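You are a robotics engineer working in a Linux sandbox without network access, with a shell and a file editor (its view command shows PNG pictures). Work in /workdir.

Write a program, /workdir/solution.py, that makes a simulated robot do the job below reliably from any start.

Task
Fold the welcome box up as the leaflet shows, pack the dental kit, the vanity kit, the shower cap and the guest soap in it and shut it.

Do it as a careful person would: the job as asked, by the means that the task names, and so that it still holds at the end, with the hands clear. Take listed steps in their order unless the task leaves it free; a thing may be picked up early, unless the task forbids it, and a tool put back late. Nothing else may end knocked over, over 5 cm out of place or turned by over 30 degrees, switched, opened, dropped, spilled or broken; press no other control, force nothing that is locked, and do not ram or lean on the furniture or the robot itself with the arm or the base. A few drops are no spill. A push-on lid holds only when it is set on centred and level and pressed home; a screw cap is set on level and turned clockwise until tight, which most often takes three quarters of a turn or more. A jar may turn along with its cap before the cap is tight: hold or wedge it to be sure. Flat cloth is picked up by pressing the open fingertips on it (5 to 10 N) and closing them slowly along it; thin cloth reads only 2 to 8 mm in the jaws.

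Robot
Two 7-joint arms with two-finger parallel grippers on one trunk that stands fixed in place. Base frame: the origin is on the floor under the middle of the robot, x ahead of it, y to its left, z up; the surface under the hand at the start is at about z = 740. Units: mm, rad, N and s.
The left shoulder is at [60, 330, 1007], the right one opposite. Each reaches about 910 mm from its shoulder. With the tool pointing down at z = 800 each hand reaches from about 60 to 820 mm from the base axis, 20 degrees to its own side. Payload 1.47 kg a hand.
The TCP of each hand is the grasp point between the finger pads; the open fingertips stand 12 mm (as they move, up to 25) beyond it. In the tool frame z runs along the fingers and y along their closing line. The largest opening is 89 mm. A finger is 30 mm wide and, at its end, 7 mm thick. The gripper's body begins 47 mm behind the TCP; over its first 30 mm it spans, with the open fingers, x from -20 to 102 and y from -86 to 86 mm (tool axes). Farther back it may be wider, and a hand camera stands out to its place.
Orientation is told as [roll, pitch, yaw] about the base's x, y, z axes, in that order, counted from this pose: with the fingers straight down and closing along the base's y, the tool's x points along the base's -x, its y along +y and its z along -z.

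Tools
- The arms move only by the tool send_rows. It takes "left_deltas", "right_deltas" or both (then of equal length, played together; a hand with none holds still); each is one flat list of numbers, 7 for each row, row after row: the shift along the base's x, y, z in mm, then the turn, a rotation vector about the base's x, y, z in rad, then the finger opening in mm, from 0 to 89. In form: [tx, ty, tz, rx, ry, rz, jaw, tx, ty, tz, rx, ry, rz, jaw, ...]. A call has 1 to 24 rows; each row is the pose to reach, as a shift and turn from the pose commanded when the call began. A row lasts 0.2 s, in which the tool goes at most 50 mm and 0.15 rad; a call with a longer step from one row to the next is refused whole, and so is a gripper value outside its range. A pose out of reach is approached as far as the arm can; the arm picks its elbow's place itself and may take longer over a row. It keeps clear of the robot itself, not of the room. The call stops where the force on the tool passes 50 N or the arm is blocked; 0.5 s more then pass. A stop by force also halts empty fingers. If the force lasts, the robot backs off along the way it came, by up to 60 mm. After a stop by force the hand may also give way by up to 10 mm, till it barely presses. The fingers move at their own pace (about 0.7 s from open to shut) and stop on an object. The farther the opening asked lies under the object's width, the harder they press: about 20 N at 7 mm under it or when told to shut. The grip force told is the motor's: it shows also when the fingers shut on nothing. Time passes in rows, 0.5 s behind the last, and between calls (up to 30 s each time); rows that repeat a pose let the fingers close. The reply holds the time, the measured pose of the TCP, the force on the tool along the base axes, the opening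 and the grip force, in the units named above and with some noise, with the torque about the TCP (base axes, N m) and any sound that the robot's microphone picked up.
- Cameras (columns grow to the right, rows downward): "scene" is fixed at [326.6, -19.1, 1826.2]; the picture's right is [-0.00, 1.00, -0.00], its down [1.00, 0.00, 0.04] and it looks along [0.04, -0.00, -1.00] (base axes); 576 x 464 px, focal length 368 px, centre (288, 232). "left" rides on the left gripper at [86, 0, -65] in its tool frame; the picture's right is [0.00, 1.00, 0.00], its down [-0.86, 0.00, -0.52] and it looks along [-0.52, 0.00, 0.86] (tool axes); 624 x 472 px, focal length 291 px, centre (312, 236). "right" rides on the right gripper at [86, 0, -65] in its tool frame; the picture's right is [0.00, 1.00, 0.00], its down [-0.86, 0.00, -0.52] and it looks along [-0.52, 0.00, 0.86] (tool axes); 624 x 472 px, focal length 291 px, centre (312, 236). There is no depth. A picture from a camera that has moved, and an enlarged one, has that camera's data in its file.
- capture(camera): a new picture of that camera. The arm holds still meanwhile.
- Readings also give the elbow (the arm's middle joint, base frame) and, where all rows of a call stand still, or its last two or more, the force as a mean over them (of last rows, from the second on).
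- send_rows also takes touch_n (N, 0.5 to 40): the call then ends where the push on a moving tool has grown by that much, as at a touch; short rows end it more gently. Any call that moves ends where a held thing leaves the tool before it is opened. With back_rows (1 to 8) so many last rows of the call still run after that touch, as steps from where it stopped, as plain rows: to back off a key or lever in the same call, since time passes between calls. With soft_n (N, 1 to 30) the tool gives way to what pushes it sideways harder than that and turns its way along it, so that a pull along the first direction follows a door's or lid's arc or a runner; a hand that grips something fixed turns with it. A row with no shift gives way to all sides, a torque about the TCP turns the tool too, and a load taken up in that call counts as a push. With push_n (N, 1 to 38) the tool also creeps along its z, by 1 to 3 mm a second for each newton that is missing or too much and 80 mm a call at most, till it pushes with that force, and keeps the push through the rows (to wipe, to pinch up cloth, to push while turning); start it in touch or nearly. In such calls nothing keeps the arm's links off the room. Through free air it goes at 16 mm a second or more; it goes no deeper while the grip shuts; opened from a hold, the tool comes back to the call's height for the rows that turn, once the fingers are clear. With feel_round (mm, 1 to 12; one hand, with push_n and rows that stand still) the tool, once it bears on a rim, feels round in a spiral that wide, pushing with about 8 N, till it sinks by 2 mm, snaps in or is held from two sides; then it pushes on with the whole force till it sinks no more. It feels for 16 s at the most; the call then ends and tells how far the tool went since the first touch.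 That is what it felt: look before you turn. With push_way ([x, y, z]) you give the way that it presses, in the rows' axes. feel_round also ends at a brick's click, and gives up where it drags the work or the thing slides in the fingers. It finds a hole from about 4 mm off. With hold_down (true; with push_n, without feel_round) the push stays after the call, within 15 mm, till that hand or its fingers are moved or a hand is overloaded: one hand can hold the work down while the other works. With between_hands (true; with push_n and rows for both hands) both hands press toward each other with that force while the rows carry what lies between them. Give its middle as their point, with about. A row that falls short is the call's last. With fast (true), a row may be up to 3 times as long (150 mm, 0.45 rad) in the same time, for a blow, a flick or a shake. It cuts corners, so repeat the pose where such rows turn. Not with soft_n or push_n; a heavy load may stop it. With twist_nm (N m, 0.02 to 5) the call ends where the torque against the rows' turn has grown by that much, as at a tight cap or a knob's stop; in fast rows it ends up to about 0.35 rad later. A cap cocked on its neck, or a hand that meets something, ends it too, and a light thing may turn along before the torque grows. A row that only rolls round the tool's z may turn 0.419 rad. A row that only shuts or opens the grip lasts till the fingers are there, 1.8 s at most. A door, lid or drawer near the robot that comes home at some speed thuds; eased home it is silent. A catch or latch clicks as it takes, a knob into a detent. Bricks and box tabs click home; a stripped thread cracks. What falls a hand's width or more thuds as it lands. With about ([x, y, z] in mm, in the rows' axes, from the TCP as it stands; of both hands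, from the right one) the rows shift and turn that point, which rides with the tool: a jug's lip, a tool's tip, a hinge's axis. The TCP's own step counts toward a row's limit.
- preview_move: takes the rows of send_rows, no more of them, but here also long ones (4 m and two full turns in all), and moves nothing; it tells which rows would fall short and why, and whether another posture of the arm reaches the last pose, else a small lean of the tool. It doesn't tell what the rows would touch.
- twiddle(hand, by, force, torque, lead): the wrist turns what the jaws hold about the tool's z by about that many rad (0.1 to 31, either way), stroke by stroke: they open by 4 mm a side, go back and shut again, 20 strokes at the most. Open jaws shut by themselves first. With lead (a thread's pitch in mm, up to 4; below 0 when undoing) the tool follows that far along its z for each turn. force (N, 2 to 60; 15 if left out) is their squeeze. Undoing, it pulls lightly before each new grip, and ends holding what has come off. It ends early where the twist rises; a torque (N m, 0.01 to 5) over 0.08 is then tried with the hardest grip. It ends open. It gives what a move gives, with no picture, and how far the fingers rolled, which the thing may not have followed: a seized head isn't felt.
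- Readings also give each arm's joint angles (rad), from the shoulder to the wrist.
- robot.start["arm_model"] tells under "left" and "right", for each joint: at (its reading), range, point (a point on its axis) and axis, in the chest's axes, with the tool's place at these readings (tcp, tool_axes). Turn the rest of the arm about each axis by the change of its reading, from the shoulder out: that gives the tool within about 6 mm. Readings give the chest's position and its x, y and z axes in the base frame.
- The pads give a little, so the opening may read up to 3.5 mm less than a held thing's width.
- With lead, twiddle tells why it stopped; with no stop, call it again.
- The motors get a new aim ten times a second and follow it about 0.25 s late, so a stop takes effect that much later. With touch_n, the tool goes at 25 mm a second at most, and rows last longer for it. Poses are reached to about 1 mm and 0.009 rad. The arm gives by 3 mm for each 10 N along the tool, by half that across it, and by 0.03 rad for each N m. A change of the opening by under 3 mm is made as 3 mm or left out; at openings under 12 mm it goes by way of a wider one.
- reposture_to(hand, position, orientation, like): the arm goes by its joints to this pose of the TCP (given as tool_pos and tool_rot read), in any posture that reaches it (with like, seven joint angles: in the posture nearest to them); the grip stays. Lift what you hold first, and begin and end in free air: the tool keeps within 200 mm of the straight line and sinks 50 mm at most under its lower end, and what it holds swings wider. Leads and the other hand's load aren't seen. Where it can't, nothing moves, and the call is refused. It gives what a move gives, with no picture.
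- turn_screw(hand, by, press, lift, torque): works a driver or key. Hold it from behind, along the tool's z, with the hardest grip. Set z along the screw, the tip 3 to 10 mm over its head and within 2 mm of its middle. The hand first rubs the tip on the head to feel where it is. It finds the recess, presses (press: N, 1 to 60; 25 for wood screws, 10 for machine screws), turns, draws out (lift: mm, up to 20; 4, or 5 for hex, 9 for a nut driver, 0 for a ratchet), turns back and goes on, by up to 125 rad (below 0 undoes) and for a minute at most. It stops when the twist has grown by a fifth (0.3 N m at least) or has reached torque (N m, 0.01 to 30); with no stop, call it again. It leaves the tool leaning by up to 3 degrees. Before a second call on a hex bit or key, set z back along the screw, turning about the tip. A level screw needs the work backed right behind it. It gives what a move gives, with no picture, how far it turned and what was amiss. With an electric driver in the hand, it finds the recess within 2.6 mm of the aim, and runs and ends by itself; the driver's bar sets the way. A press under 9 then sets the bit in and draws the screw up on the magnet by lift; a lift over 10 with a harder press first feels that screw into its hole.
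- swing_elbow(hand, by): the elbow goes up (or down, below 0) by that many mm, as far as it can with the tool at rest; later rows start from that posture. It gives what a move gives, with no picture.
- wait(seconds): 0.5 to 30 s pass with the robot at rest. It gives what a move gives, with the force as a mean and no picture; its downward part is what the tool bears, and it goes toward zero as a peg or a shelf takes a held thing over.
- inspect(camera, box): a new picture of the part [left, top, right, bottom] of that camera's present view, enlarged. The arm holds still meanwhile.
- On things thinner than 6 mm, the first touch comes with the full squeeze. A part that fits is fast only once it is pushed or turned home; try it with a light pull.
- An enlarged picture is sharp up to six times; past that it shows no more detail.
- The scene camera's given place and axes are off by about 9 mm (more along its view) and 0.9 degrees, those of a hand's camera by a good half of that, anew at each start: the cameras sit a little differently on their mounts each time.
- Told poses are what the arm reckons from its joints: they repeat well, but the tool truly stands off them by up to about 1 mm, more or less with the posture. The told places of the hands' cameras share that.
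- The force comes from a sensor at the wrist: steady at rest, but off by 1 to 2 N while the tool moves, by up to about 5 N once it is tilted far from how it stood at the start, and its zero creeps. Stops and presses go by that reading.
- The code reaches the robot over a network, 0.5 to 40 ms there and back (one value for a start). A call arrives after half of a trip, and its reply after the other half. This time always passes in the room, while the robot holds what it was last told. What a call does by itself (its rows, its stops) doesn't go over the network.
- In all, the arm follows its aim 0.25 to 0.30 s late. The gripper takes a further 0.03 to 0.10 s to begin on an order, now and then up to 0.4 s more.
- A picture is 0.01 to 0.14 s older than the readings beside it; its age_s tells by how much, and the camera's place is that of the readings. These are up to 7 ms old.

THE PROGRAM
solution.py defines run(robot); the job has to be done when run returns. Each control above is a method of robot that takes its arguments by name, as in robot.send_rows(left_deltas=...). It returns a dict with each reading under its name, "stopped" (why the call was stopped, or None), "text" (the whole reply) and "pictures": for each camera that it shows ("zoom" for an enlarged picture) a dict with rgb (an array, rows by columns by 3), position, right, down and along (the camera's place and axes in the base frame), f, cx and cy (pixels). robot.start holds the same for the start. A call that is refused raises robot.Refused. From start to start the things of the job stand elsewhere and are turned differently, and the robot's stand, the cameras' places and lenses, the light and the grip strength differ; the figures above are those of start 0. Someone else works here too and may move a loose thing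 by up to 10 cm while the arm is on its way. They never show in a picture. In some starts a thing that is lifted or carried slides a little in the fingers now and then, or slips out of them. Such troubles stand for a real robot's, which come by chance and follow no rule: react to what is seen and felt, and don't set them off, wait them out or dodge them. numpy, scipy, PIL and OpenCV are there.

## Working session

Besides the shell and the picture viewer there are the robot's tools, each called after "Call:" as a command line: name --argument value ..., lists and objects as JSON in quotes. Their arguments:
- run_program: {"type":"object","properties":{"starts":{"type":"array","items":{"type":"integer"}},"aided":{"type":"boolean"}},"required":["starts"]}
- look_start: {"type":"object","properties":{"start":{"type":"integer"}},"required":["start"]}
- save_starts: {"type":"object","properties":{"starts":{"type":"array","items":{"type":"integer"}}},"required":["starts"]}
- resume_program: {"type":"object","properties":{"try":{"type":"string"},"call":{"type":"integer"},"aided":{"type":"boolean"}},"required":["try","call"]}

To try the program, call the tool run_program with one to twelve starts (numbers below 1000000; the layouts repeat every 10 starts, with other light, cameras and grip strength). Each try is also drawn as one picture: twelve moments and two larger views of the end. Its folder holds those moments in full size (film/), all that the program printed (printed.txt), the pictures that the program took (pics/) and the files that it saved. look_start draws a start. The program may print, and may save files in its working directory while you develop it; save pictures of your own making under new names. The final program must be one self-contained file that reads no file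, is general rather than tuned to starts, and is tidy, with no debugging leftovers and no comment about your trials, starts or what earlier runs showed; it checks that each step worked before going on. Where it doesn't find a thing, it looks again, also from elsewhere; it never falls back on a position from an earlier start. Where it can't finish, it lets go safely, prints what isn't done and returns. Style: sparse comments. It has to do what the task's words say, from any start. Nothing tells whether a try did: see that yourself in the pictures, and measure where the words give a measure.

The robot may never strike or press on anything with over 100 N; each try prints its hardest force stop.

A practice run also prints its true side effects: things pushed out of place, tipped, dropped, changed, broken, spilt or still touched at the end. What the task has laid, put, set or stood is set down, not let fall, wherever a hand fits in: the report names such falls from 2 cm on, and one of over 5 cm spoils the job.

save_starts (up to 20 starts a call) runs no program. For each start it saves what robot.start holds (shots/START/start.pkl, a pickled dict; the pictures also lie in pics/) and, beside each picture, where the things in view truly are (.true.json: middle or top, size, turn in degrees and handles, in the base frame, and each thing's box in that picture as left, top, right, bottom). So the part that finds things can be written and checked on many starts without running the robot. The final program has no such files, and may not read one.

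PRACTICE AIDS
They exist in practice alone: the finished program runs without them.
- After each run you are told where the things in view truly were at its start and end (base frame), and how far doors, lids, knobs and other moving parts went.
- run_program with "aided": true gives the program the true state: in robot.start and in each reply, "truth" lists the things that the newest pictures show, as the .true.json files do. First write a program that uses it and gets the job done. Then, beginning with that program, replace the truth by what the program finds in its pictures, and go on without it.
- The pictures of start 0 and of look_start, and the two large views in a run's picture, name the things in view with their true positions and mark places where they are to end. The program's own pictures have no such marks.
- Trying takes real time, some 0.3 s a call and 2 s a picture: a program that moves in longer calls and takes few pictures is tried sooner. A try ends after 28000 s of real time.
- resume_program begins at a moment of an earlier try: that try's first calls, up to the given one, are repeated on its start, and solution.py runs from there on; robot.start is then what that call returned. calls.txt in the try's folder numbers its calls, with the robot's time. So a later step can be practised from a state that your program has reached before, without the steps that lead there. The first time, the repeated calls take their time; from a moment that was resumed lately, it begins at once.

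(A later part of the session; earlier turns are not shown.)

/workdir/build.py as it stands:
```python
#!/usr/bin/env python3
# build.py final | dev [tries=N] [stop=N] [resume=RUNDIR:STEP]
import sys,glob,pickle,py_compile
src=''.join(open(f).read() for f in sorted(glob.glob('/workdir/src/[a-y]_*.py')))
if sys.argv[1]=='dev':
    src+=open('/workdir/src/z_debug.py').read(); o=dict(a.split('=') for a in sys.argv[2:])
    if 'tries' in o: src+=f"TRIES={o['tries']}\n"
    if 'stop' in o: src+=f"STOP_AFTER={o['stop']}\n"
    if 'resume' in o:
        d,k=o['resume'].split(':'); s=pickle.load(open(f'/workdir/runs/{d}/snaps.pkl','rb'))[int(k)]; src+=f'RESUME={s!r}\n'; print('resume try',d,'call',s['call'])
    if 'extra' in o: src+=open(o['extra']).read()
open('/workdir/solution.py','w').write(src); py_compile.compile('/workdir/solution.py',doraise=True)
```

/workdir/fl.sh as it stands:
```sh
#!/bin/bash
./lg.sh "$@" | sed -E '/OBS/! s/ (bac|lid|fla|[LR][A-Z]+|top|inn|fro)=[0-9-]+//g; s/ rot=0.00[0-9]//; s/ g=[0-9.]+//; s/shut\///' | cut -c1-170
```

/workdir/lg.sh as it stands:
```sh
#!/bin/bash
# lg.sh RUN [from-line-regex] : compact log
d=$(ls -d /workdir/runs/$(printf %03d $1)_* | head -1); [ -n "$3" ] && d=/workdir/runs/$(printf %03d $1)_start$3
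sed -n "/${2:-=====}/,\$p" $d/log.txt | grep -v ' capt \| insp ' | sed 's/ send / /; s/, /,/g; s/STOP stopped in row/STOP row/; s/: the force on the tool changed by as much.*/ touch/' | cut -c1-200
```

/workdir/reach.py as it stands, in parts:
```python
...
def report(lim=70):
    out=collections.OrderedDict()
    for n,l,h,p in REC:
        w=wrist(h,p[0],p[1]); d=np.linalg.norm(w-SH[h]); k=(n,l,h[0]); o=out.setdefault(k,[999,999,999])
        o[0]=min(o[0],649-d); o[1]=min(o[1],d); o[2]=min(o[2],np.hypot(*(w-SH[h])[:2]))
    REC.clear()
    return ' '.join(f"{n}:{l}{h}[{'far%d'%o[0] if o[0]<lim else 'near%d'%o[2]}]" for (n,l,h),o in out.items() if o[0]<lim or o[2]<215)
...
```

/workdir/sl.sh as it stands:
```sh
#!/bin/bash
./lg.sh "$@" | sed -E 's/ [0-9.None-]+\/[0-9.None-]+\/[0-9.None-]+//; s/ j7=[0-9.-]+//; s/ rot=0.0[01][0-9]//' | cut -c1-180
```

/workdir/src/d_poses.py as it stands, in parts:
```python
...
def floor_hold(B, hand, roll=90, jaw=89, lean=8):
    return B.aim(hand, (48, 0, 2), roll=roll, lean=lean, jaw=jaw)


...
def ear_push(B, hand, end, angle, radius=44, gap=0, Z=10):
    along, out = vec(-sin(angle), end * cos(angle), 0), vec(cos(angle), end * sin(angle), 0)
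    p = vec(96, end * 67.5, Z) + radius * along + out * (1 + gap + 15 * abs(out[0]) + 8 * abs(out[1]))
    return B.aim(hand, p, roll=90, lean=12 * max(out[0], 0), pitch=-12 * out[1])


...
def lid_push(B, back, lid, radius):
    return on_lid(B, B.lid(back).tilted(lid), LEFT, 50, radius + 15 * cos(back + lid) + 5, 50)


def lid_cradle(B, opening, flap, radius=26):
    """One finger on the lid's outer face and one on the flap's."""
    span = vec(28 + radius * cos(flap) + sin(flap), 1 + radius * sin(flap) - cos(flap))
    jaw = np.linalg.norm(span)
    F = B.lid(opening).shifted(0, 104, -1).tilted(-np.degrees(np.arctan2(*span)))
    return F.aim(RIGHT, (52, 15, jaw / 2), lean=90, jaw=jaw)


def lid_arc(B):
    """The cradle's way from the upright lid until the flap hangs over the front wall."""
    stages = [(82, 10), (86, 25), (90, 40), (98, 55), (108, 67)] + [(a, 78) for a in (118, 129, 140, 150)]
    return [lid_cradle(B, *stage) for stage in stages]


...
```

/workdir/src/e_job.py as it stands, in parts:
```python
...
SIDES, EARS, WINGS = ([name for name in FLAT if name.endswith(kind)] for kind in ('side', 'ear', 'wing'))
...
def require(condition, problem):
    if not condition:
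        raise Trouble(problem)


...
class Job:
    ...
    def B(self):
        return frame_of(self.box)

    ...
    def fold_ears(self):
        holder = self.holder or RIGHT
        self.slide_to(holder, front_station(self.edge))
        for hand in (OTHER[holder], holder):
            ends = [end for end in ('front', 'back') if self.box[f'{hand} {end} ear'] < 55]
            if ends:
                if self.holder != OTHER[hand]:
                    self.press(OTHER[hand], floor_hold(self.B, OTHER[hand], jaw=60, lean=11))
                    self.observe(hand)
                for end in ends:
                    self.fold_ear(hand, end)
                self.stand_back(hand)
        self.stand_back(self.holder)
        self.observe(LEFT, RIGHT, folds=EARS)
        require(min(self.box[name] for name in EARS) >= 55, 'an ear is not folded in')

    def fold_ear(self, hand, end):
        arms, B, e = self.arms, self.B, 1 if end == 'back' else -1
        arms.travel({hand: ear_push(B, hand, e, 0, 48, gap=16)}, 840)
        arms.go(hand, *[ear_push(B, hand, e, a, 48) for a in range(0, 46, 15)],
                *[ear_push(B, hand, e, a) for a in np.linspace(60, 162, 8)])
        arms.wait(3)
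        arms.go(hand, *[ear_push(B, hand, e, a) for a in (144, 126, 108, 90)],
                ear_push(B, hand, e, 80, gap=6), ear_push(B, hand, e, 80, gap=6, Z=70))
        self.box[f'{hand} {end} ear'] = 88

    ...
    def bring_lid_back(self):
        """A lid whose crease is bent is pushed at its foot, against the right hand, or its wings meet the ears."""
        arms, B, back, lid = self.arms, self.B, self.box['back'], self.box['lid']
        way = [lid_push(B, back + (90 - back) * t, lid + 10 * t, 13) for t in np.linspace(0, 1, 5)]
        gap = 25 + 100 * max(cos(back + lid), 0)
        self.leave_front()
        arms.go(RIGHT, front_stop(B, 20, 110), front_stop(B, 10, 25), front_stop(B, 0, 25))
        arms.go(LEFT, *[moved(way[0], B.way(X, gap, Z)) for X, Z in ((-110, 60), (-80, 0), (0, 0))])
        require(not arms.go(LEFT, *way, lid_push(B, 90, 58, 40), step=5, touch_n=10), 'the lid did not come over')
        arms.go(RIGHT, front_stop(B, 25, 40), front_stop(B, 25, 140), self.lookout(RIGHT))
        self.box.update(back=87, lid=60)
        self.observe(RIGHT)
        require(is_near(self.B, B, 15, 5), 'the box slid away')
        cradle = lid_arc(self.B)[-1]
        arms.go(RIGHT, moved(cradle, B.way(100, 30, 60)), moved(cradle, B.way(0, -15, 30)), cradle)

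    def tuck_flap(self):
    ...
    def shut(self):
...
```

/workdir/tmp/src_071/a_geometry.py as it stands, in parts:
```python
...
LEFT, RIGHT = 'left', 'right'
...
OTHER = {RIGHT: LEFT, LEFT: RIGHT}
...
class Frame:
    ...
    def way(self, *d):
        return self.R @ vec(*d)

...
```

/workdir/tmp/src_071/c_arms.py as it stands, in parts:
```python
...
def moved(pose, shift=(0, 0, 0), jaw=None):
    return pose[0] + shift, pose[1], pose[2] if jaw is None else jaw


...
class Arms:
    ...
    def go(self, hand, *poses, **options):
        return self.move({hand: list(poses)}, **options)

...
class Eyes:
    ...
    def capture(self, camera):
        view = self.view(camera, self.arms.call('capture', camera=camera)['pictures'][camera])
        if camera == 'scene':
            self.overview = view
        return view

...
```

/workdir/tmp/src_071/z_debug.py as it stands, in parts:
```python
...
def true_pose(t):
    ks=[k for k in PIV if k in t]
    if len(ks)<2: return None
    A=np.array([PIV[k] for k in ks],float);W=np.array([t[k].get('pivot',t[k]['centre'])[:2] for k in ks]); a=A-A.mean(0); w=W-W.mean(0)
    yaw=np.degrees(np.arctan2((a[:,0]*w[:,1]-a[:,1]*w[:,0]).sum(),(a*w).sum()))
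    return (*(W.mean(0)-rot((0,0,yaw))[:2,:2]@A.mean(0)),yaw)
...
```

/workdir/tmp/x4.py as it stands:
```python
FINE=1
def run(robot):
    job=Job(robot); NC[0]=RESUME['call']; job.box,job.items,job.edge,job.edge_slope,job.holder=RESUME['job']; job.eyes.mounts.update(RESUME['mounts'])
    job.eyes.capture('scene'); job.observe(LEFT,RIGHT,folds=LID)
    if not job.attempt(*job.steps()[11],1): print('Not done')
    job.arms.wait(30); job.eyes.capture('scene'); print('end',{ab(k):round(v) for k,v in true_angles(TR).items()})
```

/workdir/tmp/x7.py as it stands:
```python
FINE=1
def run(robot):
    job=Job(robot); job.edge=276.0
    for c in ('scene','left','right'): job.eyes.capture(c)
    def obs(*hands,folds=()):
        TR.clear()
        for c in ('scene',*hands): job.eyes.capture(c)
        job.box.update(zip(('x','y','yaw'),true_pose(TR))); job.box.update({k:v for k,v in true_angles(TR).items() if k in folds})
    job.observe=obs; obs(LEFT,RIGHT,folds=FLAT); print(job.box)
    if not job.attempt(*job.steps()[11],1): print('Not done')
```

View /workdir/runs/079_start110/film.png

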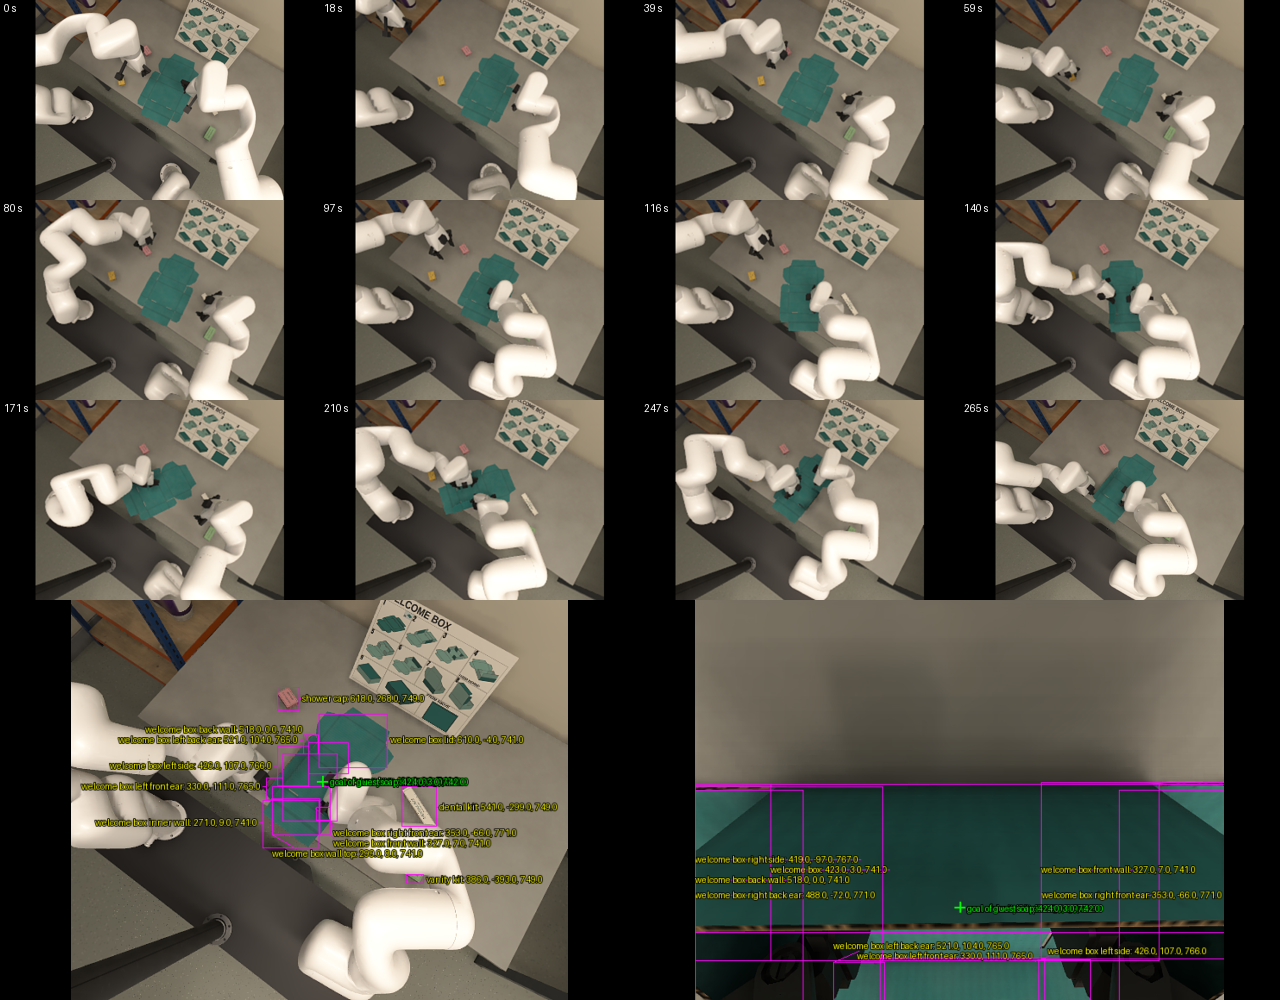

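```bash
cd /workdir && cat > tmp/x9.py <<'E'
FINE=1
def run(robot):
    job=Job(robot)
    print(robot.start['stopped'])
    for k,v in robot.start.items():
        if k.startswith(('left','right')): print(k,v)
    for c in ('scene','left','right'): job.eyes.capture(c)
    print(true_pose(TR))
    job.box.update(zip(('x','y','yaw'),true_pose(TR))); B=job.B; arms=job.arms
    arms.goal[LEFT]=moved(arms.goal[LEFT],jaw=0)
    for p in [ear_push(B, LEFT, -1, a, 48) for a in range(0, 46, 15)]+[ear_push(B, LEFT, -1, a) for a in np.linspace(60, 162, 8)]:
        arms.go(LEFT,p); r=arms.reply; print(r['left_tool_pos'],r['left_contact_force'],r['right_contact_force'],r['right_gripper_width'],r['left_joint angles'])
E
./build.py dev extra=tmp/x9.py
```

```text
(no output)
```

Call:
resume_program --try "071_start110" --call 157 --aided true

```text
start 110: the program crashed; ended at 263 s after 4 calls; force stops 1, the hardest at 50 N; side effects: amenity is still touched; amenity left front ear is still touched; picture: runs/080_start110/film.png
truly, at the start (base frame, mm): welcome box middle [432.0, -39.0, 741.0], turned -81.0 degrees; dental kit middle [541.0, -299.0, 749.0], turned 64.0 degrees; welcome box inside top [433.0, -39.0, 742.0], turned -81.0 degrees; vanity kit middle [386.0, -393.0, 749.0], turned -180.0 degrees; shower cap middle [618.0, 246.0, 749.0], turned 68.0 degrees; guest soap middle [347.0, 252.0, 749.0], turned 49.0 degrees; welcome box right side middle [450.0, -160.0, 741.0], turned to 0.0 degrees (shut 90.0, open 0.0); welcome box right front ear middle [354.0, -174.0, 741.0], turned to -0.0 degrees (shut 90.0, open 0.0); welcome box left side middle [414.0, 82.0, 741.0], turned to 0.0 degrees (shut 90.0, open 0.0); welcome box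 left front ear middle [318.0, 67.0, 741.0], turned to -0.0 degrees (shut 90.0, open 0.0); welcome box right back ear middle [544.0, -146.0, 741.0], turned to 0.0 degrees (shut 90.0, open 0.0); welcome box front wall middle [337.0, -53.0, 741.0], turned to -0.0 degrees (shut 90.0, open 0.0); welcome box left back ear middle [508.0, 95.0, 741.0], turned to 0.0 degrees (shut 90.0, open 0.0); welcome box wall top middle [309.0, -58.0, 741.0], turned to -0.0 degrees (shut 90.0, open 0.0); welcome box inner wall middle [281.0, -62.0, 741.0], turned to -0.0 degrees (shut 90.0, open 0.0); welcome box back wall middle [526.0, -25.0, 741.0], turned to -0.0 degrees (shut 90.0, open 0.0)
truly, at the end (base frame, mm): welcome box middle [423.0, 3.0, 741.0], turned -92.0 degrees; dental kit middle [541.0, -299.0, 749.0], turned 64.0 degrees; welcome box inside top [424.0, 3.0, 742.0], turned -92.0 degrees; vanity kit middle [386.0, -393.0, 749.0], turned -180.0 degrees; shower cap middle [618.0, 268.0, 749.0], turned 67.0 degrees; welcome box left front ear middle [330.0, 106.0, 767.0], turned to 3.2 degrees (shut 90.0, open 0.0); welcome box right side middle [419.0, -97.0, 767.0], turned to 80.6 degrees (shut 90.0, open 0.0); welcome box right back ear middle [486.0, -72.0, 771.0], turned to 91.3 degrees (shut 90.0, open 0.0); welcome box right front ear middle [353.0, -66.0, 771.0], turned to 91.0 degrees (shut 90.0, open 0.0); welcome box back wall middle [518.0, 0.0, 741.0], turned to 0.0 degrees (shut 90.0, open 0.0); welcome box left side middle [426.0, 105.0, 767.0], turned to 77.7 degrees (shut 90.0, open 0.0); welcome box front wall middle [327.0, 7.0, 741.0], turned to 0.2 degrees (shut 90.0, open 0.0); welcome box wall top middle [299.0, 8.0, 741.0], turned to -0.0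 degrees (shut 90.0, open 0.0); welcome box inner wall middle [271.0, 9.0, 741.0], turned to -0.0 degrees (shut 90.0, open 0.0); welcome box left back ear middle [521.0, 101.0, 766.0], turned to -0.7 degrees (shut 90.0, open 0.0); welcome box lid middle [610.0, -4.0, 741.0], turned to -0.0 degrees (shut 90.0, open 0.0)
truly, parts that move: welcome box right side turns from 90 (shut) to 0 (open) degrees: 0 at the start, 0 to 142.9 on the way, 80.6 at the end; welcome box right front ear turns from 90 (shut) to 0 (open) degrees: -0 at the start, -10.6 to 159.5 on the way, 91 at the end; welcome box left side turns from 90 (shut) to 0 (open) degrees: 0 at the start, 0 to 143.7 on the way, 77.7 at the end; welcome box left front ear turns from 90 (shut) to 0 (open) degrees: -0 at the start, -12.2 to 3.2 on the way, 3.2 at the end; welcome box right back ear turns from 90 (shut) to 0 (open) degrees: 0 at the start, -10.5 to 161 on the way, 91.3 at the end; welcome box front wall turns from 90 (shut) to 0 (open) degrees: -0 at the start, -0 to 0.2 on the way, 0.2 at the end; welcome box left back ear turns from 90 (shut) to 0 (open) degrees: 0 at the start, -12.2 to 0.1 on the way, -0.7 at the end; welcome box wall top turns from 90 (shut) to 0 (open) degrees: -0 at the start, -0 to -0 on the way, -0 at the end
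stopped in row 7 (left hand): the force on the tool passed its limit at 50 N (the readings are from after the stop); the commanded pose is now the measured one
left_tool_pos [312.6, 139.8, 806.0]
left_tool_rot [-0.002, -0.206, -1.615]
left_contact_force [-0.1, -1.0, -0.5]
left_torque [0.14, -0.02, 0.03]
left_gripper_width 0.0
left_gripper_force 0.0
left_joint angles [0.531, -0.237, 0.073, 2.859, 0.452, 0.45, 1.728]
left_elbow [43.1, 336.1, 1304.1]
right_tool_pos [423.9, -52.6, 765.2]
right_tool_rot [0.007, -0.187, 1.531]
right_contact_force [-0.3, -0.4, 2.8]
right_torque [-0.07, 0.07, 0.02]
right_gripper_width 59.9
right_gripper_force 0.0
right_joint angles [0.127, 0.323, 0.468, 2.391, 0.038, 0.361, 2.142]
right_elbow [193.0, -288.9, 1269.8]
left joints allow a turn about the tool's z of [5.934, -1.396]
(np.float64(422.6), np.float64(3.0), np.float64(-92.21994760656546))
Traceback (most recent call last):
  File "solution.py", line 1739, in run
    arms.go(LEFT,p); r=arms.reply; print(r['left_tool_pos'],r['left_contact_force'],r['right_contact_force'],r['right_gripper_width'],r['left_joint angles'])
    ~~~~~~~^^^^^^^^
  File "solution.py", line 628, in go
    return self.move({hand: list(poses)}, **options)
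           ~~~~~~~~~^^^^^^^^^^^^^^^^^^^^^^^^^^^^^^^^
  File "solution.py", line 611, in move
    end = self.send({hand: (path + path[-1:] * n)[:n] for hand, path in paths.items()}, **options)
  File "solution.py", line 595, in send
    reply = self.call('send_rows', **deltas, **options)
  File "solution.py", line 1684, in call
    if control in('send_rows','reposture_to'): print(NC[0],who[-1],*[h[0]+str(np.round(r[h+'_joint angles'],1).tolist()) for h in SIGN if h+'_deltas' in kw or kw.get('hand')==h],file=JL); JL.flush()
                                                           ~~~^^^^
IndexError: list index out of range
```

```bash
cd /workdir && python3 - <<'E'
p='src/e_job.py'; s=open(p).read()
s=s.replace("ear_push(B, hand, e, 0, 48, gap=16)}, 840)","ear_push(B, hand, e, 0, 48, gap=32)}, 840)")
s=s.replace("floor_hold(self.B, OTHER[hand], jaw=60, lean=11)","floor_hold(self.B, OTHER[hand], jaw=46, lean=11)")
s=s.replace("if self.box[f'{hand} {end} ear'] < 55]","if self.box[f'{hand} {end} ear'] < 80]")
s=s.replace("for name in EARS) >= 55,","for name in EARS) >= 80,")
open(p,'w').write(s)
E
./build.py dev resume=072_start110:3 stop=6 extra=tmp/x3.py
```

```text
resume try 072_start110 call 141
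```

Call:
resume_program --try "072_start110" --call 141 --aided true

```text
start 110: the program ran to its end; ended at 415 s after 114 calls; force stops 0; side effects: none; picture: runs/081_start110/film.png
truly, at the start (base frame, mm): welcome box middle [432.0, -39.0, 741.0], turned -81.0 degrees; dental kit middle [541.0, -299.0, 749.0], turned 64.0 degrees; welcome box inside top [433.0, -39.0, 742.0], turned -81.0 degrees; vanity kit middle [386.0, -393.0, 749.0], turned -180.0 degrees; shower cap middle [618.0, 246.0, 749.0], turned 68.0 degrees; guest soap middle [347.0, 252.0, 749.0], turned 49.0 degrees; welcome box right side middle [450.0, -160.0, 741.0], turned to 0.0 degrees (shut 90.0, open 0.0); welcome box right front ear middle [354.0, -174.0, 741.0], turned to -0.0 degrees (shut 90.0, open 0.0); welcome box left side middle [414.0, 82.0, 741.0], turned to 0.0 degrees (shut 90.0, open 0.0); welcome box left front ear middle [318.0, 67.0, 741.0], turned to -0.0 degrees (shut 90.0, open 0.0); welcome box right back ear middle [544.0, -146.0, 741.0], turned to 0.0 degrees (shut 90.0, open 0.0); welcome box front wall middle [337.0, -53.0, 741.0], turned to -0.0 degrees (shut 90.0, open 0.0); welcome box left back ear middle [508.0, 95.0, 741.0], turned to 0.0 degrees (shut 90.0, open 0.0); welcome box wall top middle [309.0, -58.0, 741.0], turned to -0.0 degrees (shut 90.0, open 0.0); welcome box inner wall middle [281.0, -62.0, 741.0], turned to -0.0 degrees (shut 90.0, open 0.0); welcome box back wall middle [526.0, -25.0, 741.0], turned to -0.0 degrees (shut 90.0, open 0.0)
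truly, at the end (base frame, mm): welcome box middle [435.0, 26.0, 741.0], turned -85.0 degrees; dental kit middle [541.0, -299.0, 749.0], turned 64.0 degrees; welcome box inside top [437.0, 26.0, 742.0], turned -85.0 degrees; vanity kit middle [386.0, -393.0, 749.0], turned -180.0 degrees; shower cap middle [620.0, 268.0, 749.0], turned 67.0 degrees; guest soap middle [338.0, 324.0, 749.0], turned 52.0 degrees; welcome box left lid wing middle [584.0, 130.0, 828.0], turned to 94.8 degrees (shut 90.0, open 0.0); welcome box left side middle [427.0, 122.0, 767.0], turned to 90.9 degrees (shut 90.0, open 0.0); welcome box left back ear middle [496.0, 100.0, 766.0], turned to 90.2 degrees (shut 90.0, open 0.0); welcome box right side middle [443.0, -70.0, 767.0], turned to 89.4 degrees (shut 90.0, open 0.0); welcome box right lid wing middle [600.0, -51.0, 828.0], turned to 94.5 degrees (shut 90.0, open 0.0); welcome box lid middle [601.0, 40.0, 809.0], turned to 0.1 degrees (shut 90.0, open 0.0); welcome box lid flap middle [654.0, 45.0, 870.0], turned to 54.2 degrees (shut 90.0, open 0.0); welcome box right back ear middle [508.0, -36.0, 767.0], turned to 89.8 degrees (shut 90.0, open 0.0); welcome box back wall middle [526.0, 34.0, 756.0], turned to 35.3 degrees (shut 90.0, open 0.0); welcome box wall top middle [368.0, 21.0, 793.0], turned to 91.0 degrees (shut 90.0, open 0.0)
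truly, parts that move: welcome box right side turns from 90 (shut) to 0 (open) degrees: 0 at the start, 0 to 143.1 on the way, 89.4 at the end; welcome box right front ear turns from 90 (shut) to 0 (open) degrees: -0 at the start, -11 to 159.3 on the way, 89.6 at the end; welcome box left side turns from 90 (shut) to 0 (open) degrees: 0 at the start, 0 to 144.1 on the way, 90.9 at the end; welcome box left front ear turns from 90 (shut) to 0 (open) degrees: -0 at the start, -13.1 to 160.2 on the way, 89.6 at the end; welcome box right back ear turns from 90 (shut) to 0 (open) degrees: 0 at the start, -11 to 159.1 on the way, 89.8 at the end; welcome box front wall turns from 90 (shut) to 0 (open) degrees: -0 at the start, -0 to 90.6 on the way, 89.5 at the end; welcome box left back ear turns from 90 (shut) to 0 (open) degrees: 0 at the start, -13.1 to 159.9 on the way, 90.2 at the end; welcome box wall top turns from 90 (shut) to 0 (open) degrees: -0 at the start, -0 to 103.2 on the way, 91 at the end
end {'top': 91, 'bac': 35, 'lid': 0, 'fla': 54, 'RS': 89, 'RW': 94, 'RFE': 90, 'RBE': 90, 'LS': 91, 'LW': 95, 'LFE': 90, 'LBE': 90}
```

```bash
cd /workdir && ./sl.sh 81 '===== 3' | sed -n '1,/===== 4/p' | grep 'press\|OBS\|E=' | cut -c1-150;  ./fl.sh 81 '===== 6'
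```

```text
   OBS [419.5,4.1,-97.8] err [1.3,1.1,-0.4] LS=82/72
   OBS [427.8,0.8,-91.7] err [1.2,-0.2,-0.1] LS=84/72
151 230.7 fold_ears/fold_ear |r [394,-63,775] F=[0.3,-0.3,0.4] w=0.0 g=23.1 RS=81 RFE=159 BOX=[426.6,1.0,-91.5]
153 236.4 fold_ears/fold_ear |r [329,-52,835] F=[0.9,-0.5,0.7] w=0.0 g=23.1 RFE=91 BOX=[426.6,1.0,-91.5]
155 241.8 fold_ears/fold_ear |r [458,-66,775] F=[0.5,0.4,0.6] w=0.0 g=22.2 RBE=159 BOX=[426.6,1.0,-91.5]
157 247.3 fold_ears/fold_ear |r [523,-58,835] F=[-0.4,0.4,-0.4] w=0.0 g=22.2 RBE=90 BOX=[426.6,1.0,-91.5]
161 254.5 press/stand_back |l [457,254,962] F=[-0.5,-0.9,-1.0] w=88.7  BOX=[425.4,3.0,-91.5]
162 257.5 fold_ears/press |r [428,-52,773] F=[0.4,0.5,-0.3] w=45.5  BOX=[425.4,3.0,-91.5]
163 258.7 fold_ears/press |r [428,-52,768] F=[0.3,0.1,0.9] w=45.5  BOX=[425.4,3.0,-91.5] STOP row 1 (right hand) touch
164 259.9 press/bear_down |r [428,-51,767] F=[-3.5,-3.4,16.7] w=47.2 g=4.9  BOX=[425.6,3.0,-91.5]
   OBS [426.6,3.6,-91.7] err [1.0,0.6,-0.1] 
168 265.4 fold_ears/fold_ear |l [395,70,775] F=[0.0,-1.2,-0.2] w=0.0 g=23.2 LS=82 LFE=160 BOX=[425.6,3.0,-91.5]
170 271.0 fold_ears/fold_ear |l [330,63,834] F=[-0.2,-1.1,-0.6] w=0.0 g=22.7 LFE=91 BOX=[426.0,3.2,-91.2]
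172 276.4 fold_ears/fold_ear |l [460,68,775] F=[-0.2,-1.3,-0.2] w=0.0 g=22.1 LBE=160 BOX=[426.0,3.2,-91.2]
174 281.9 fold_ears/fold_ear |l [524,57,834] F=[0.6,-1.4,-0.3] w=0.0 g=22.3 LBE=91 BOX=[426.4,3.4,-91.4]
   OBS [427.1,3.5,-91.6] err [1.5,0.5,-0.1] RFE=90/91 RBE=95/90 LFE=92/91 LBE=95/91
===== 6 fold the back wall,wings and flap call 222
223 348.7 grip_front/approach |l [364,30,830] F=[-0.1,-1.4,0.6] w=32.0  BOX=[428.6,-1.0,-91.5] -0.0/None/None
   OBS [429.7,-1.7,-91.8] err [1.1,-0.7,-0.2] 
226 350.3 raise_lid/grip_front |l [364,30,780] F=[-0.1,-1.3,0.0] w=32.0  BOX=[428.6,-1.0,-91.5] -0.0/None/None
227 351.9 grip_front/grip |l [364,30,780] F=[-0.1,-1.4,0.0] w=6.5  BOX=[429.6,-2.0,-92.2] 0.0/None/None
228 353.1 raise_lid/grip_front |l [375,30,780] F=[0.1,-1.0,0.3] w=6.5  BOX=[442.4,-0.2,-90.3] 0.0/None/None
229 355.2 raise_lid/lift_lid |l [357,29,778] F=[-0.9,-1.1,-0.3] w=6.5 BOX=[435.0,-0.2,-90.6] -2.7/None/None
230 360.8 raise_lid/lift_lid |r [617,-130,856] F=[4.2,5.4,-3.1] w=59.9  BOX=[436.9,0.1,-90.4] None/-1.1/None j7=-1.40
231 362.2 lift_lid/grip |r [617,-130,856] F=[4.3,5.4,-3.0] w=2.0  BOX=[436.9,0.1,-90.4] None/-0.5/None j7=-1.40
232 365.2 raise_lid/lift_lid |r [611,-130,831] F=[6.2,4.2,-2.8] w=2.0 |l [375,30,780] F=[-1.1,-0.8,3.8] w=6.5 g=28.7  BOX=[442.3,-0.1,-90.3] None/-0.5/None j7=-1.70
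233 368.1 raise_lid/lift_lid |r [512,-130,873] F=[4.9,4.6,0.0] w=2.0 BOX=[441.6,-1.0,-90.9] None/2.0/None j7=-2.70
234 369.3 raise_lid/grip |r [512,-130,872] F=[4.4,4.9,-2.8] w=14.0 BOX=[442.1,-0.2,-90.5] None/4.8/None j7=-2.70
235 370.1 fold_lid/raise_lid |r [512,-89,872] F=[4.9,3.3,-2.7] w=14.0  BOX=[443.2,1.0,-89.9] None/5.1/0.0 j7=-2.71
236 371.3 raise_lid/grip |r [512,-90,873] F=[5.1,2.5,-2.3] w=2.3 BOX=[442.8,1.0,-90.1] None/0.1/0.0 j7=-2.71
237 372.5 raise_lid/grip |l [375,29,780] F=[0.1,-1.3,0.5] w=30.4 BOX=[436.7,3.0,-90.8] None/6.3/0.0
238 373.7 raise_lid/lift |l [375,30,850] F=[0.2,-1.5,-0.1] w=30.4  BOX=[436.3,2.9,-91.0] None/6.6/0.0
239 377.7 fold_lid/fold_flap |l [475,19,938] F=[0.5,-0.9,1.8] w=0.0 BOX=[433.8,2.9,-90.6] 81.0/8.9/109.7
240 378.9 fold_lid/fold_flap |l [503,19,998] F=[0.1,-1.4,0.3] w=0.0 BOX=[433.7,3.1,-91.0] 80.5/9.2/54.8
241 384.3 fold_lid/fold_wings |l [519,203,886] F=[-1.0,-1.3,-0.9] w=49.7  BOX=[433.9,2.9,-90.6] 80.8/8.8/54.8
242 388.1 fold_lid/fold_wings |l [503,68,872] F=[-1.7,-0.1,-1.3] w=21.6 BOX=[433.6,2.1,-90.2] 80.6/9.2/54.8
243 389.5 fold_wings/grip |r [511,-88,873] F=[3.8,4.9,-3.1] w=40.0 BOX=[434.1,2.8,-90.1] 80.6/8.9/54.7 j7=-2.70
244 391.5 fold_lid/fold_wings |r [561,-146,872] F=[4.0,5.0,-3.2] w=50.0  BOX=[433.2,2.9,-90.6] 80.5/8.6/54.7 j7=-2.61
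245 394.7 fold_lid/fold_wings |r [505,-68,873] F=[3.6,6.3,-2.9] w=16.4 |l [503,68,872] F=[-1.2,-2.6,-1.5] w=23.2 BOX=[434.6,11.0,-90.9] 80.7/8.5/54.6 j7=-2.72
246 401.2 wait fold_wings/wait  BOX=[434.6,11.0,-90.9] 80.7/8.5/54.6
247 406.0 fold_lid |r [590,-190,850] F=[3.9,5.3,-3.0] w=59.6 |l [591,190,850] F=[-1.5,-1.9,-1.1] w=59.6 BOX=[435.2,26.3,-85.2] 35.3/0.1/54.2 j7=-1.73
248 411.3 fold_lid/stand_back |r [472,-253,961] F=[0.6,0.6,-1.3] w=88.7 |l [472,253,961] F=[0.0,-1.4,-0.1] w=88.7  BOX=[435.0,26.3,-85.2] None/0.1/54.2 j7=1.37
249 413.1 repo unwind/swing_to
   OBS [436.7,26.5,-85.4] err [1.7,0.2,-0.2] bac=35/nan lid=1/0 fla=52/54 RW=98/94 RBE=97/90 LW=97/95
END {'top': 91,'bac': 35,'lid': 0,'fla': 54,'RS': 89,'RW': 94,'RFE': 90,'RBE': 90,'LS': 91,'LW': 95,'LFE': 90,'LBE': 90} {'dental kit': ([333.0,78.0,9.0],0),'vanity kit':
```

```bash
cd /workdir && sed -i "s/print(NC\[0\],who\[-1\],/print(NC[0],who[-1:],/" src/z_debug.py && cat > tmp/r1.py <<'E'
from reach import *
for edge,x in ((276,441),(326,460),(377,461)):
    for back,lid in ((15,0),(20,0),(36,0),(29,17.5),(49,42),(60,55)):
        j=job(x,0,-90,edge,back=back,lid=lid,flap=54); j.shut(); print(edge,back,lid,report(50))
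E
PYTHONPATH=. python3 tmp/r1.py; ./build.py dev extra=tmp/x7.py
```

```text
Traceback (most recent call last):
  File "/workdir/tmp/r1.py", line 1, in <module>
    from reach import *
  File "/workdir/reach.py", line 3, in <module>
    G={}; exec(src,G); globals().update(G)
          ~~~~^^^^^^^
  File "<string>", line 8, in <module>
ModuleNotFoundError: No module named 'cv2'
```

Call:
resume_program --try "071_start110" --call 348 --aided true

```text
start 110: the program ran to its end; ended at 648 s after 46 calls; force stops 0; side effects: none; picture: runs/082_start110/film.png
truly, at the start (base frame, mm): welcome box middle [432.0, -39.0, 741.0], turned -81.0 degrees; dental kit middle [541.0, -299.0, 749.0], turned 64.0 degrees; welcome box inside top [433.0, -39.0, 742.0], turned -81.0 degrees; vanity kit middle [386.0, -393.0, 749.0], turned -180.0 degrees; shower cap middle [618.0, 246.0, 749.0], turned 68.0 degrees; guest soap middle [347.0, 252.0, 749.0], turned 49.0 degrees; welcome box right side middle [450.0, -160.0, 741.0], turned to 0.0 degrees (shut 90.0, open 0.0); welcome box right front ear middle [354.0, -174.0, 741.0], turned to -0.0 degrees (shut 90.0, open 0.0); welcome box left side middle [414.0, 82.0, 741.0], turned to 0.0 degrees (shut 90.0, open 0.0); welcome box left front ear middle [318.0, 67.0, 741.0], turned to -0.0 degrees (shut 90.0, open 0.0); welcome box right back ear middle [544.0, -146.0, 741.0], turned to 0.0 degrees (shut 90.0, open 0.0); welcome box front wall middle [337.0, -53.0, 741.0], turned to -0.0 degrees (shut 90.0, open 0.0); welcome box left back ear middle [508.0, 95.0, 741.0], turned to 0.0 degrees (shut 90.0, open 0.0); welcome box wall top middle [309.0, -58.0, 741.0], turned to -0.0 degrees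 (shut 90.0, open 0.0); welcome box inner wall middle [281.0, -62.0, 741.0], turned to -0.0 degrees (shut 90.0, open 0.0); welcome box back wall middle [526.0, -25.0, 741.0], turned to -0.0 degrees (shut 90.0, open 0.0)
truly, at the end (base frame, mm): welcome box middle [435.0, 27.0, 741.0], turned -96.0 degrees; vanity kit middle [422.0, -8.0, 751.0], turned 84.0 degrees; shower cap middle [421.0, -6.0, 769.0], turned 85.0 degrees; guest soap middle [428.0, 72.0, 751.0], turned 84.0 degrees; welcome box left lid wing middle [455.0, 116.0, 822.0], turned to 95.6 degrees (shut 90.0, open 0.0); welcome box left side middle [446.0, 123.0, 767.0], turned to 89.2 degrees (shut 90.0, open 0.0); welcome box right lid wing middle [434.0, -65.0, 822.0], turned to 91.4 degrees (shut 90.0, open 0.0); welcome box lid flap middle [389.0, 32.0, 885.0], turned to 20.4 degrees (shut 90.0, open 0.0); welcome box lid middle [460.0, 24.0, 835.0], turned to 57.0 degrees (shut 90.0, open 0.0); welcome box right side middle [424.0, -69.0, 767.0], turned to 89.1 degrees (shut 90.0, open 0.0); welcome box right back ear middle [494.0, -49.0, 767.0], turned to 89.2 degrees (shut 90.0, open 0.0); welcome box wall top middle [368.0, 35.0, 793.0], turned to 87.6 degrees (shut 90.0, open 0.0); welcome box inner wall middle [371.0, 34.0, 768.0], turned to 91.6 degrees (shut 90.0, open 0.0); welcome box back wall middle [507.0, 19.0, 767.0], turned to 83.1 degrees (shut 90.0, open 0.0); welcome box front wall middle [366.0, 35.0, 767.0], turned to 89.5 degrees (shut 90.0, open 0.0)
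truly, parts that move: welcome box right side turns from 90 (shut) to 0 (open) degrees: 0 at the start, 0 to 89.1 on the way, 89.1 at the end; welcome box right front ear turns from 90 (shut) to 0 (open) degrees: -0 at the start, -0 to -0 on the way, -0 at the end; welcome box left side turns from 90 (shut) to 0 (open) degrees: 0 at the start, 0 to 89.2 on the way, 89.2 at the end; welcome box left front ear turns from 90 (shut) to 0 (open) degrees: -0 at the start, -0 to 89.6 on the way, 89.6 at the end; welcome box right back ear turns from 90 (shut) to 0 (open) degrees: 0 at the start, 0 to 90.2 on the way, 89.2 at the end; welcome box front wall turns from 90 (shut) to 0 (open) degrees: -0 at the start, -0 to 89.7 on the way, 89.5 at the end; welcome box left back ear turns from 90 (shut) to 0 (open) degrees: 0 at the start, 0 to 91.4 on the way, 89.2 at the end; welcome box wall top turns from 90 (shut) to 0 (open) degrees: -0 at the start, -0 to 87.6 on the way, 87.6 at the end
{'front': 0.0, 'top': 86.8, 'inner': 0.0, 'back': 29.0, 'lid': 17.5, 'flap': 48.7, 'right side': 89.1, 'right wing': 92.7, 'right front ear': 0.0, 'right back ear': 89.1, 'left side': 89.2, 'left wing': 95.8, 'left front ear': 0.0, 'left back ear': 91.4, 'x': np.float64(432.62516472954593), 'y': np.float64(7.924340733649485), 'yaw': np.float64(-89.75050530401926)}
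Trying to shut the box: the lid did not stay shut.
Not done
```

```bash
cd /workdir && ./fl.sh 82 '^[0-9]'; cp tmp/r1.py r1.py; python3 r1.py; rm r1.py
```

```text
10 570.1 grip_front/approach |l [355,99,834] F=[0.1,-1.5,0.4] w=32.4 BOX=[432.6,8.0,-89.8] 29.0/None/None
13 571.6 grip_front |l [365,72,790] F=[-0.3,-1.7,-0.1] w=32.4 BOX=[432.6,8.0,-89.8] 29.0/17.5/None
14 573.8 grip_front/grip |l [365,72,790] F=[-0.1,-1.4,0.0] w=6.8  BOX=[432.4,7.8,-89.7] 28.9/17.6/None
15 575.0 grip_front |l [374,64,790] F=[-0.5,-0.9,0.1] w=6.8  BOX=[440.4,-1.2,-90.3] 28.9/17.6/None
16 576.6 leave_front/grip |l [374,64,790] F=[-0.4,-0.8,0.1] w=17.6  BOX=[440.6,-1.2,-90.3] 28.9/17.6/None
17 579.4 bring_lid_back/leave_front |l [587,186,862] F=[0.7,-1.5,0.7] w=0.0 BOX=[439.4,-0.9,-90.2] 28.7/17.7/48.7
18 582.2 bring_lid_back |r [348,60,785] F=[1.6,-0.4,1.1] w=0.0  BOX=[439.4,-0.8,-90.3] 28.7/17.7/48.7 j7=2.69
19 586.2 bring_lid_back |l [686,68,788] F=[-0.4,-1.2,0.1] w=0.0  BOX=[439.4,-0.8,-90.3] 28.7/17.7/48.7
20 591.6 bring_lid_back |l [578,67,806] F=[0.1,-1.4,-0.5] w=0.0 BOX=[439.3,-0.7,-90.4] 52.0/30.0/48.6
21 596.4 bring_lid_back |l [490,67,837] F=[0.8,-1.5,0.2] w=0.0 BOX=[438.7,-1.0,-90.1] 90.5/54.3/48.5
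22 599.5 bring_lid_back |r [471,-255,961] F=[0.4,1.1,-1.1] w=88.7 BOX=[436.2,-0.7,-89.4] 90.5/51.3/47.4 j7=1.37
25 605.1 bring_lid_back |r [427,-183,921] F=[3.4,5.0,-3.0] w=42.8 BOX=[432.2,-0.1,-88.2] 90.5/46.1/47.4 j7=-2.56
26 606.9 bring_lid_back |r [393,-76,857] F=[2.6,5.0,-2.6] w=42.8 BOX=[450.1,25.0,-91.8] 88.1/65.7/35.5 j7=-3.06
27 610.5 tuck_flap |l [532,-28,794] F=[0.7,-1.6,0.9] w=0.0 BOX=[446.7,25.0,-92.4] 90.5/61.8/38.5
28 611.7 tuck_flap |l [522,-29,794] F=[0.9,-2.3,0.0] w=0.0 BOX=[438.4,25.9,-94.0] 90.5/58.9/38.6
29 615.1 tuck_flap |r [392,-78,846] F=[3.6,5.7,-2.4] w=32.8 BOX=[436.7,27.1,-95.8] 87.5/65.2/40.8 j7=-2.69
30 617.1 tuck_flap |r [386,-78,827] F=[3.7,5.6,-2.4] w=32.8 BOX=[437.2,26.9,-95.2] 90.3/72.8/40.8 j7=-2.71
31 618.7 tuck_flap |r [380,-76,830] F=[4.2,5.5,-2.6] w=49.1 BOX=[435.0,27.1,-96.6] 90.5/76.3/40.8 j7=-2.37
32 619.9 tuck_flap |l [536,17,862] F=[0.3,-1.2,0.3] w=0.0  BOX=[435.0,27.1,-96.6] 90.5/76.1/40.8
33 621.3 press_lid |l [406,19,844] F=[0.4,-1.0,0.7] w=0.0  BOX=[435.0,27.1,-96.6] 90.5/77.2/40.8
34 623.1 press_lid |l [408,17,824] F=[0.5,-1.2,6.7] w=0.0 BOX=[435.0,27.1,-96.6] 88.4/89.9/14.8
35 624.7 shut |r [381,-177,855] F=[4.0,5.1,-3.6] w=48.8 BOX=[435.0,27.1,-96.6] 88.3/90.6/4.8 j7=-2.28
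36 633.2 wait wait  BOX=[435.0,27.1,-96.6] 88.4/90.6/4.0
37 634.6 shut |l [406,18,838] F=[0.6,-1.6,0.4] w=0.0 BOX=[435.0,27.1,-96.6] 88.2/82.9/20.3
38 640.0 stand_back |r [453,-242,962] F=[1.2,1.9,-1.7] w=88.7 |l [466,253,961] F=[0.0,-1.5,0.4] w=88.7 BOX=[435.0,27.3,-96.6] 83.1/57.0/20.4 j7=0.86
39 641.4 stand_back |r [467,-254,962] F=[0.6,1.2,-1.4] w=88.7  BOX=[435.0,27.3,-96.6] 83.1/57.0/20.4 j7=1.50
40 642.8 repo unwind/swing_to
41 646.6 repo unwind/swing_to
45 647.6 draw_back/stand_back |r [465,-254,962] F=[0.7,1.2,-1.2] w=88.7  BOX=[435.0,27.2,-96.6] 83.1/57.0/20.4 j7=1.41
46 648.4 draw_back/stand_back |l [466,254,962] F=[-0.1,-1.4,0.5] w=88.7  BOX=[435.0,27.2,-96.6] 83.1/57.0/20.4
276 15 0 
276 20 0 
276 36 0 
276 29 17.5 
276 49 42 
276 60 55 
326 15 0 
326 20 0 
326 36 0 
326 29 17.5 
326 49 42 
326 60 55 
377 15 0 
377 20 0 
377 36 0 
377 29 17.5 
377 49 42 
377 60 55 
```

```bash
cd /workdir && python3 - <<'E'
p='src/e_job.py'; s=open(p).read()
s=s.replace("""        require(not arms.go(LEFT, *way, lid_push(B, 90, 58, 40), step=5, touch_n=10), 'the lid did not come over')
""","""        way += [lid_push(B, 90, 58, 40), lid_push(B, 90, 57, 85)]
        require(not arms.go(LEFT, *way, step=5, touch_n=10), 'the lid did not come over')
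""")
s=s.replace("""        self.box.update(back=87, lid=60)
""","""        self.box.update(back=90, lid=55)
""")
s=s.replace("""        cradle = lid_arc(self.B)[-1]
        arms.go(RIGHT, moved(cradle, B.way(100, 30, 60)), moved(cradle, B.way(0, -15, 30)), cradle)
""","""        arc = [lid_cradle(self.B, *stage) for stage in ((128, 35), (144, 40), (148, 60), (150, 78))]
        arms.go(RIGHT, moved(arc[0], B.way(100, 0, 40)), *arc)
""")
open(p,'w').write(s)
E
./build.py dev extra=tmp/x7.py
```

```text
(no output)
```

Call:
resume_program --try "071_start110" --call 348 --aided true

```text
start 110: the program ran to its end; ended at 649 s after 44 calls; force stops 0; side effects: none; picture: runs/083_start110/film.png
truly, at the start (base frame, mm): welcome box middle [432.0, -39.0, 741.0], turned -81.0 degrees; dental kit middle [541.0, -299.0, 749.0], turned 64.0 degrees; welcome box inside top [433.0, -39.0, 742.0], turned -81.0 degrees; vanity kit middle [386.0, -393.0, 749.0], turned -180.0 degrees; shower cap middle [618.0, 246.0, 749.0], turned 68.0 degrees; guest soap middle [347.0, 252.0, 749.0], turned 49.0 degrees; welcome box right side middle [450.0, -160.0, 741.0], turned to 0.0 degrees (shut 90.0, open 0.0); welcome box right front ear middle [354.0, -174.0, 741.0], turned to -0.0 degrees (shut 90.0, open 0.0); welcome box left side middle [414.0, 82.0, 741.0], turned to 0.0 degrees (shut 90.0, open 0.0); welcome box left front ear middle [318.0, 67.0, 741.0], turned to -0.0 degrees (shut 90.0, open 0.0); welcome box right back ear middle [544.0, -146.0, 741.0], turned to 0.0 degrees (shut 90.0, open 0.0); welcome box front wall middle [337.0, -53.0, 741.0], turned to -0.0 degrees (shut 90.0, open 0.0); welcome box left back ear middle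 [508.0, 95.0, 741.0], turned to 0.0 degrees (shut 90.0, open 0.0); welcome box wall top middle [309.0, -58.0, 741.0], turned to -0.0 degrees (shut 90.0, open 0.0); welcome box inner wall middle [281.0, -62.0, 741.0], turned to -0.0 degrees (shut 90.0, open 0.0); welcome box back wall middle [526.0, -25.0, 741.0], turned to -0.0 degrees (shut 90.0, open 0.0)
truly, at the end (base frame, mm): welcome box left lid wing middle [427.0, 94.0, 772.0], turned to 95.2 degrees (shut 90.0, open 0.0); welcome box left side middle [424.0, 99.0, 767.0], turned to 89.4 degrees (shut 90.0, open 0.0); welcome box right lid wing middle [434.0, -89.0, 772.0], turned to 92.4 degrees (shut 90.0, open 0.0); welcome box right side middle [432.0, -93.0, 767.0], turned to 89.4 degrees (shut 90.0, open 0.0); welcome box lid middle [434.0, 3.0, 792.0], turned to 93.1 degrees (shut 90.0, open 0.0); welcome box back wall middle [499.0, 6.0, 767.0], turned to 87.7 degrees (shut 90.0, open 0.0); welcome box wall top middle [361.0, 0.0, 793.0], turned to 87.6 degrees (shut 90.0, open 0.0); welcome box lid flap middle [367.0, 1.0, 769.0], turned to 86.8 degrees (shut 90.0, open 0.0); welcome box inner wall middle [364.0, 0.0, 768.0], turned to 91.6 degrees (shut 90.0, open 0.0); welcome box front wall middle [358.0, 0.0, 767.0], turned to 89.5 degrees (shut 90.0, open 0.0)
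truly, parts that move: welcome box right side turns from 90 (shut) to 0 (open) degrees: 0 at the start, 0 to 89.4 on the way, 89.4 at the end; welcome box right front ear turns from 90 (shut) to 0 (open) degrees: -0 at the start, -0 to -0 on the way, -0 at the end; welcome box left side turns from 90 (shut) to 0 (open) degrees: 0 at the start, 0 to 89.4 on the way, 89.4 at the end; welcome box left front ear turns from 90 (shut) to 0 (open) degrees: -0 at the start, -0 to 89.6 on the way, 89.6 at the end; welcome box right back ear turns from 90 (shut) to 0 (open) degrees: 0 at the start, 0 to 90.1 on the way, 89.5 at the end; welcome box front wall turns from 90 (shut) to 0 (open) degrees: -0 at the start, -0 to 89.7 on the way, 89.5 at the end; welcome box left back ear turns from 90 (shut) to 0 (open) degrees: 0 at the start, 0 to 91.4 on the way, 89.5 at the end; welcome box wall top turns from 90 (shut) to 0 (open) degrees: -0 at the start, -0 to 87.6 on the way, 87.6 at the end
{'front': 0.0, 'top': 86.8, 'inner': 0.0, 'back': 29.0, 'lid': 17.5, 'flap': 48.7, 'right side': 89.1, 'right wing': 92.7, 'right front ear': 0.0, 'right back ear': 89.1, 'left side': 89.2, 'left wing': 95.8, 'left front ear': 0.0, 'left back ear': 91.4, 'x': np.float64(432.62516472954593), 'y': np.float64(7.924340733649485), 'yaw': np.float64(-89.75050530401926)}
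```

```bash
cd /workdir && ./fl.sh 83 '^20 '
```

```text
20 591.2 bring_lid_back |l [577,68,806] F=[-0.2,-1.7,-0.5] w=0.0 BOX=[439.3,0.3,-90.4] 52.0/30.4/48.6
21 596.6 bring_lid_back |l [479,69,845] F=[1.1,-2.1,0.2] w=0.0 BOX=[438.2,0.0,-90.6] 90.5/54.4/47.8
22 598.4 bring_lid_back |l [454,68,862] F=[1.8,-1.9,0.4] w=0.0 BOX=[438.2,0.0,-90.6] 90.5/54.9/45.5
23 601.4 bring_lid_back |r [471,-255,962] F=[0.4,1.4,-1.1] w=88.7 BOX=[437.3,0.3,-90.4] 90.5/54.6/44.1 j7=1.37
26 607.1 bring_lid_back |r [430,-74,902] F=[3.7,5.5,-3.1] w=52.0  BOX=[435.4,0.9,-89.8] 90.5/53.4/44.1 j7=-2.17
27 609.1 bring_lid_back |r [393,-75,857] F=[3.7,4.8,-3.3] w=43.2 BOX=[439.9,3.1,-87.1] None/64.2/57.8 j7=-3.06
28 612.8 tuck_flap |l [533,-29,795] F=[0.3,-1.9,0.3] w=0.0 BOX=[439.6,3.0,-86.8] 88.9/64.9/56.0
29 614.0 tuck_flap |l [523,-28,794] F=[2.4,-1.7,-0.2] w=0.0 BOX=[433.4,3.0,-86.7] 90.4/60.4/76.3
30 617.6 tuck_flap |r [392,-76,845] F=[1.1,5.5,-2.1] w=32.8 BOX=[431.7,2.7,-86.3] 87.8/68.6/109.3 j7=-2.90
31 619.6 tuck_flap |r [384,-76,827] F=[2.1,4.8,-2.6] w=32.8 BOX=[431.3,2.5,-86.4] 88.0/76.6/104.4 j7=-2.98
32 621.2 tuck_flap |r [380,-74,829] F=[4.0,5.4,-3.0] w=48.8 BOX=[428.3,3.0,-87.6] 86.9/81.2/94.1 j7=-2.62
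33 622.8 tuck_flap |l [538,16,862] F=[0.7,-2.0,0.6] w=0.0  BOX=[428.3,3.0,-87.6] 86.9/81.2/94.1
34 625.0 press_lid |l [408,20,844] F=[0.3,-1.4,0.2] w=0.0  BOX=[428.2,3.0,-87.6] 86.9/81.2/94.1
35 626.8 press_lid |l [408,19,820] F=[0.1,-1.1,1.8] w=0.0 BOX=[428.2,3.0,-87.6] 87.7/92.8/87.1
36 628.8 shut |r [379,-174,855] F=[3.8,5.6,-3.2] w=48.8  BOX=[428.3,3.0,-87.5] 87.7/93.1/86.8 j7=-2.93
37 637.3 wait wait  BOX=[428.3,3.0,-87.5] 87.7/93.1/86.8
38 638.7 shut |l [407,20,837] F=[-0.4,-1.4,0.6] w=0.0  BOX=[428.3,3.0,-87.5] 87.7/93.1/86.8
39 644.1 stand_back |r [454,-242,962] F=[1.3,1.9,-1.9] w=88.7 |l [467,253,962] F=[0.3,-1.6,0.2] w=88.7  BOX=[428.1,3.0,-87.6] 87.7/93.1/86.8 j7=0.17
40 645.6 stand_back |r [467,-254,961] F=[0.7,1.5,-1.2] w=88.7  BOX=[428.1,3.0,-87.6] 87.7/93.1/86.8 j7=0.69
41 649.1 repo unwind/swing_to
```

```bash
cd /workdir; ./build.py dev resume=061_start52:11 extra=tmp/x4.py
```

```text
resume try 061_start52 call 304
```

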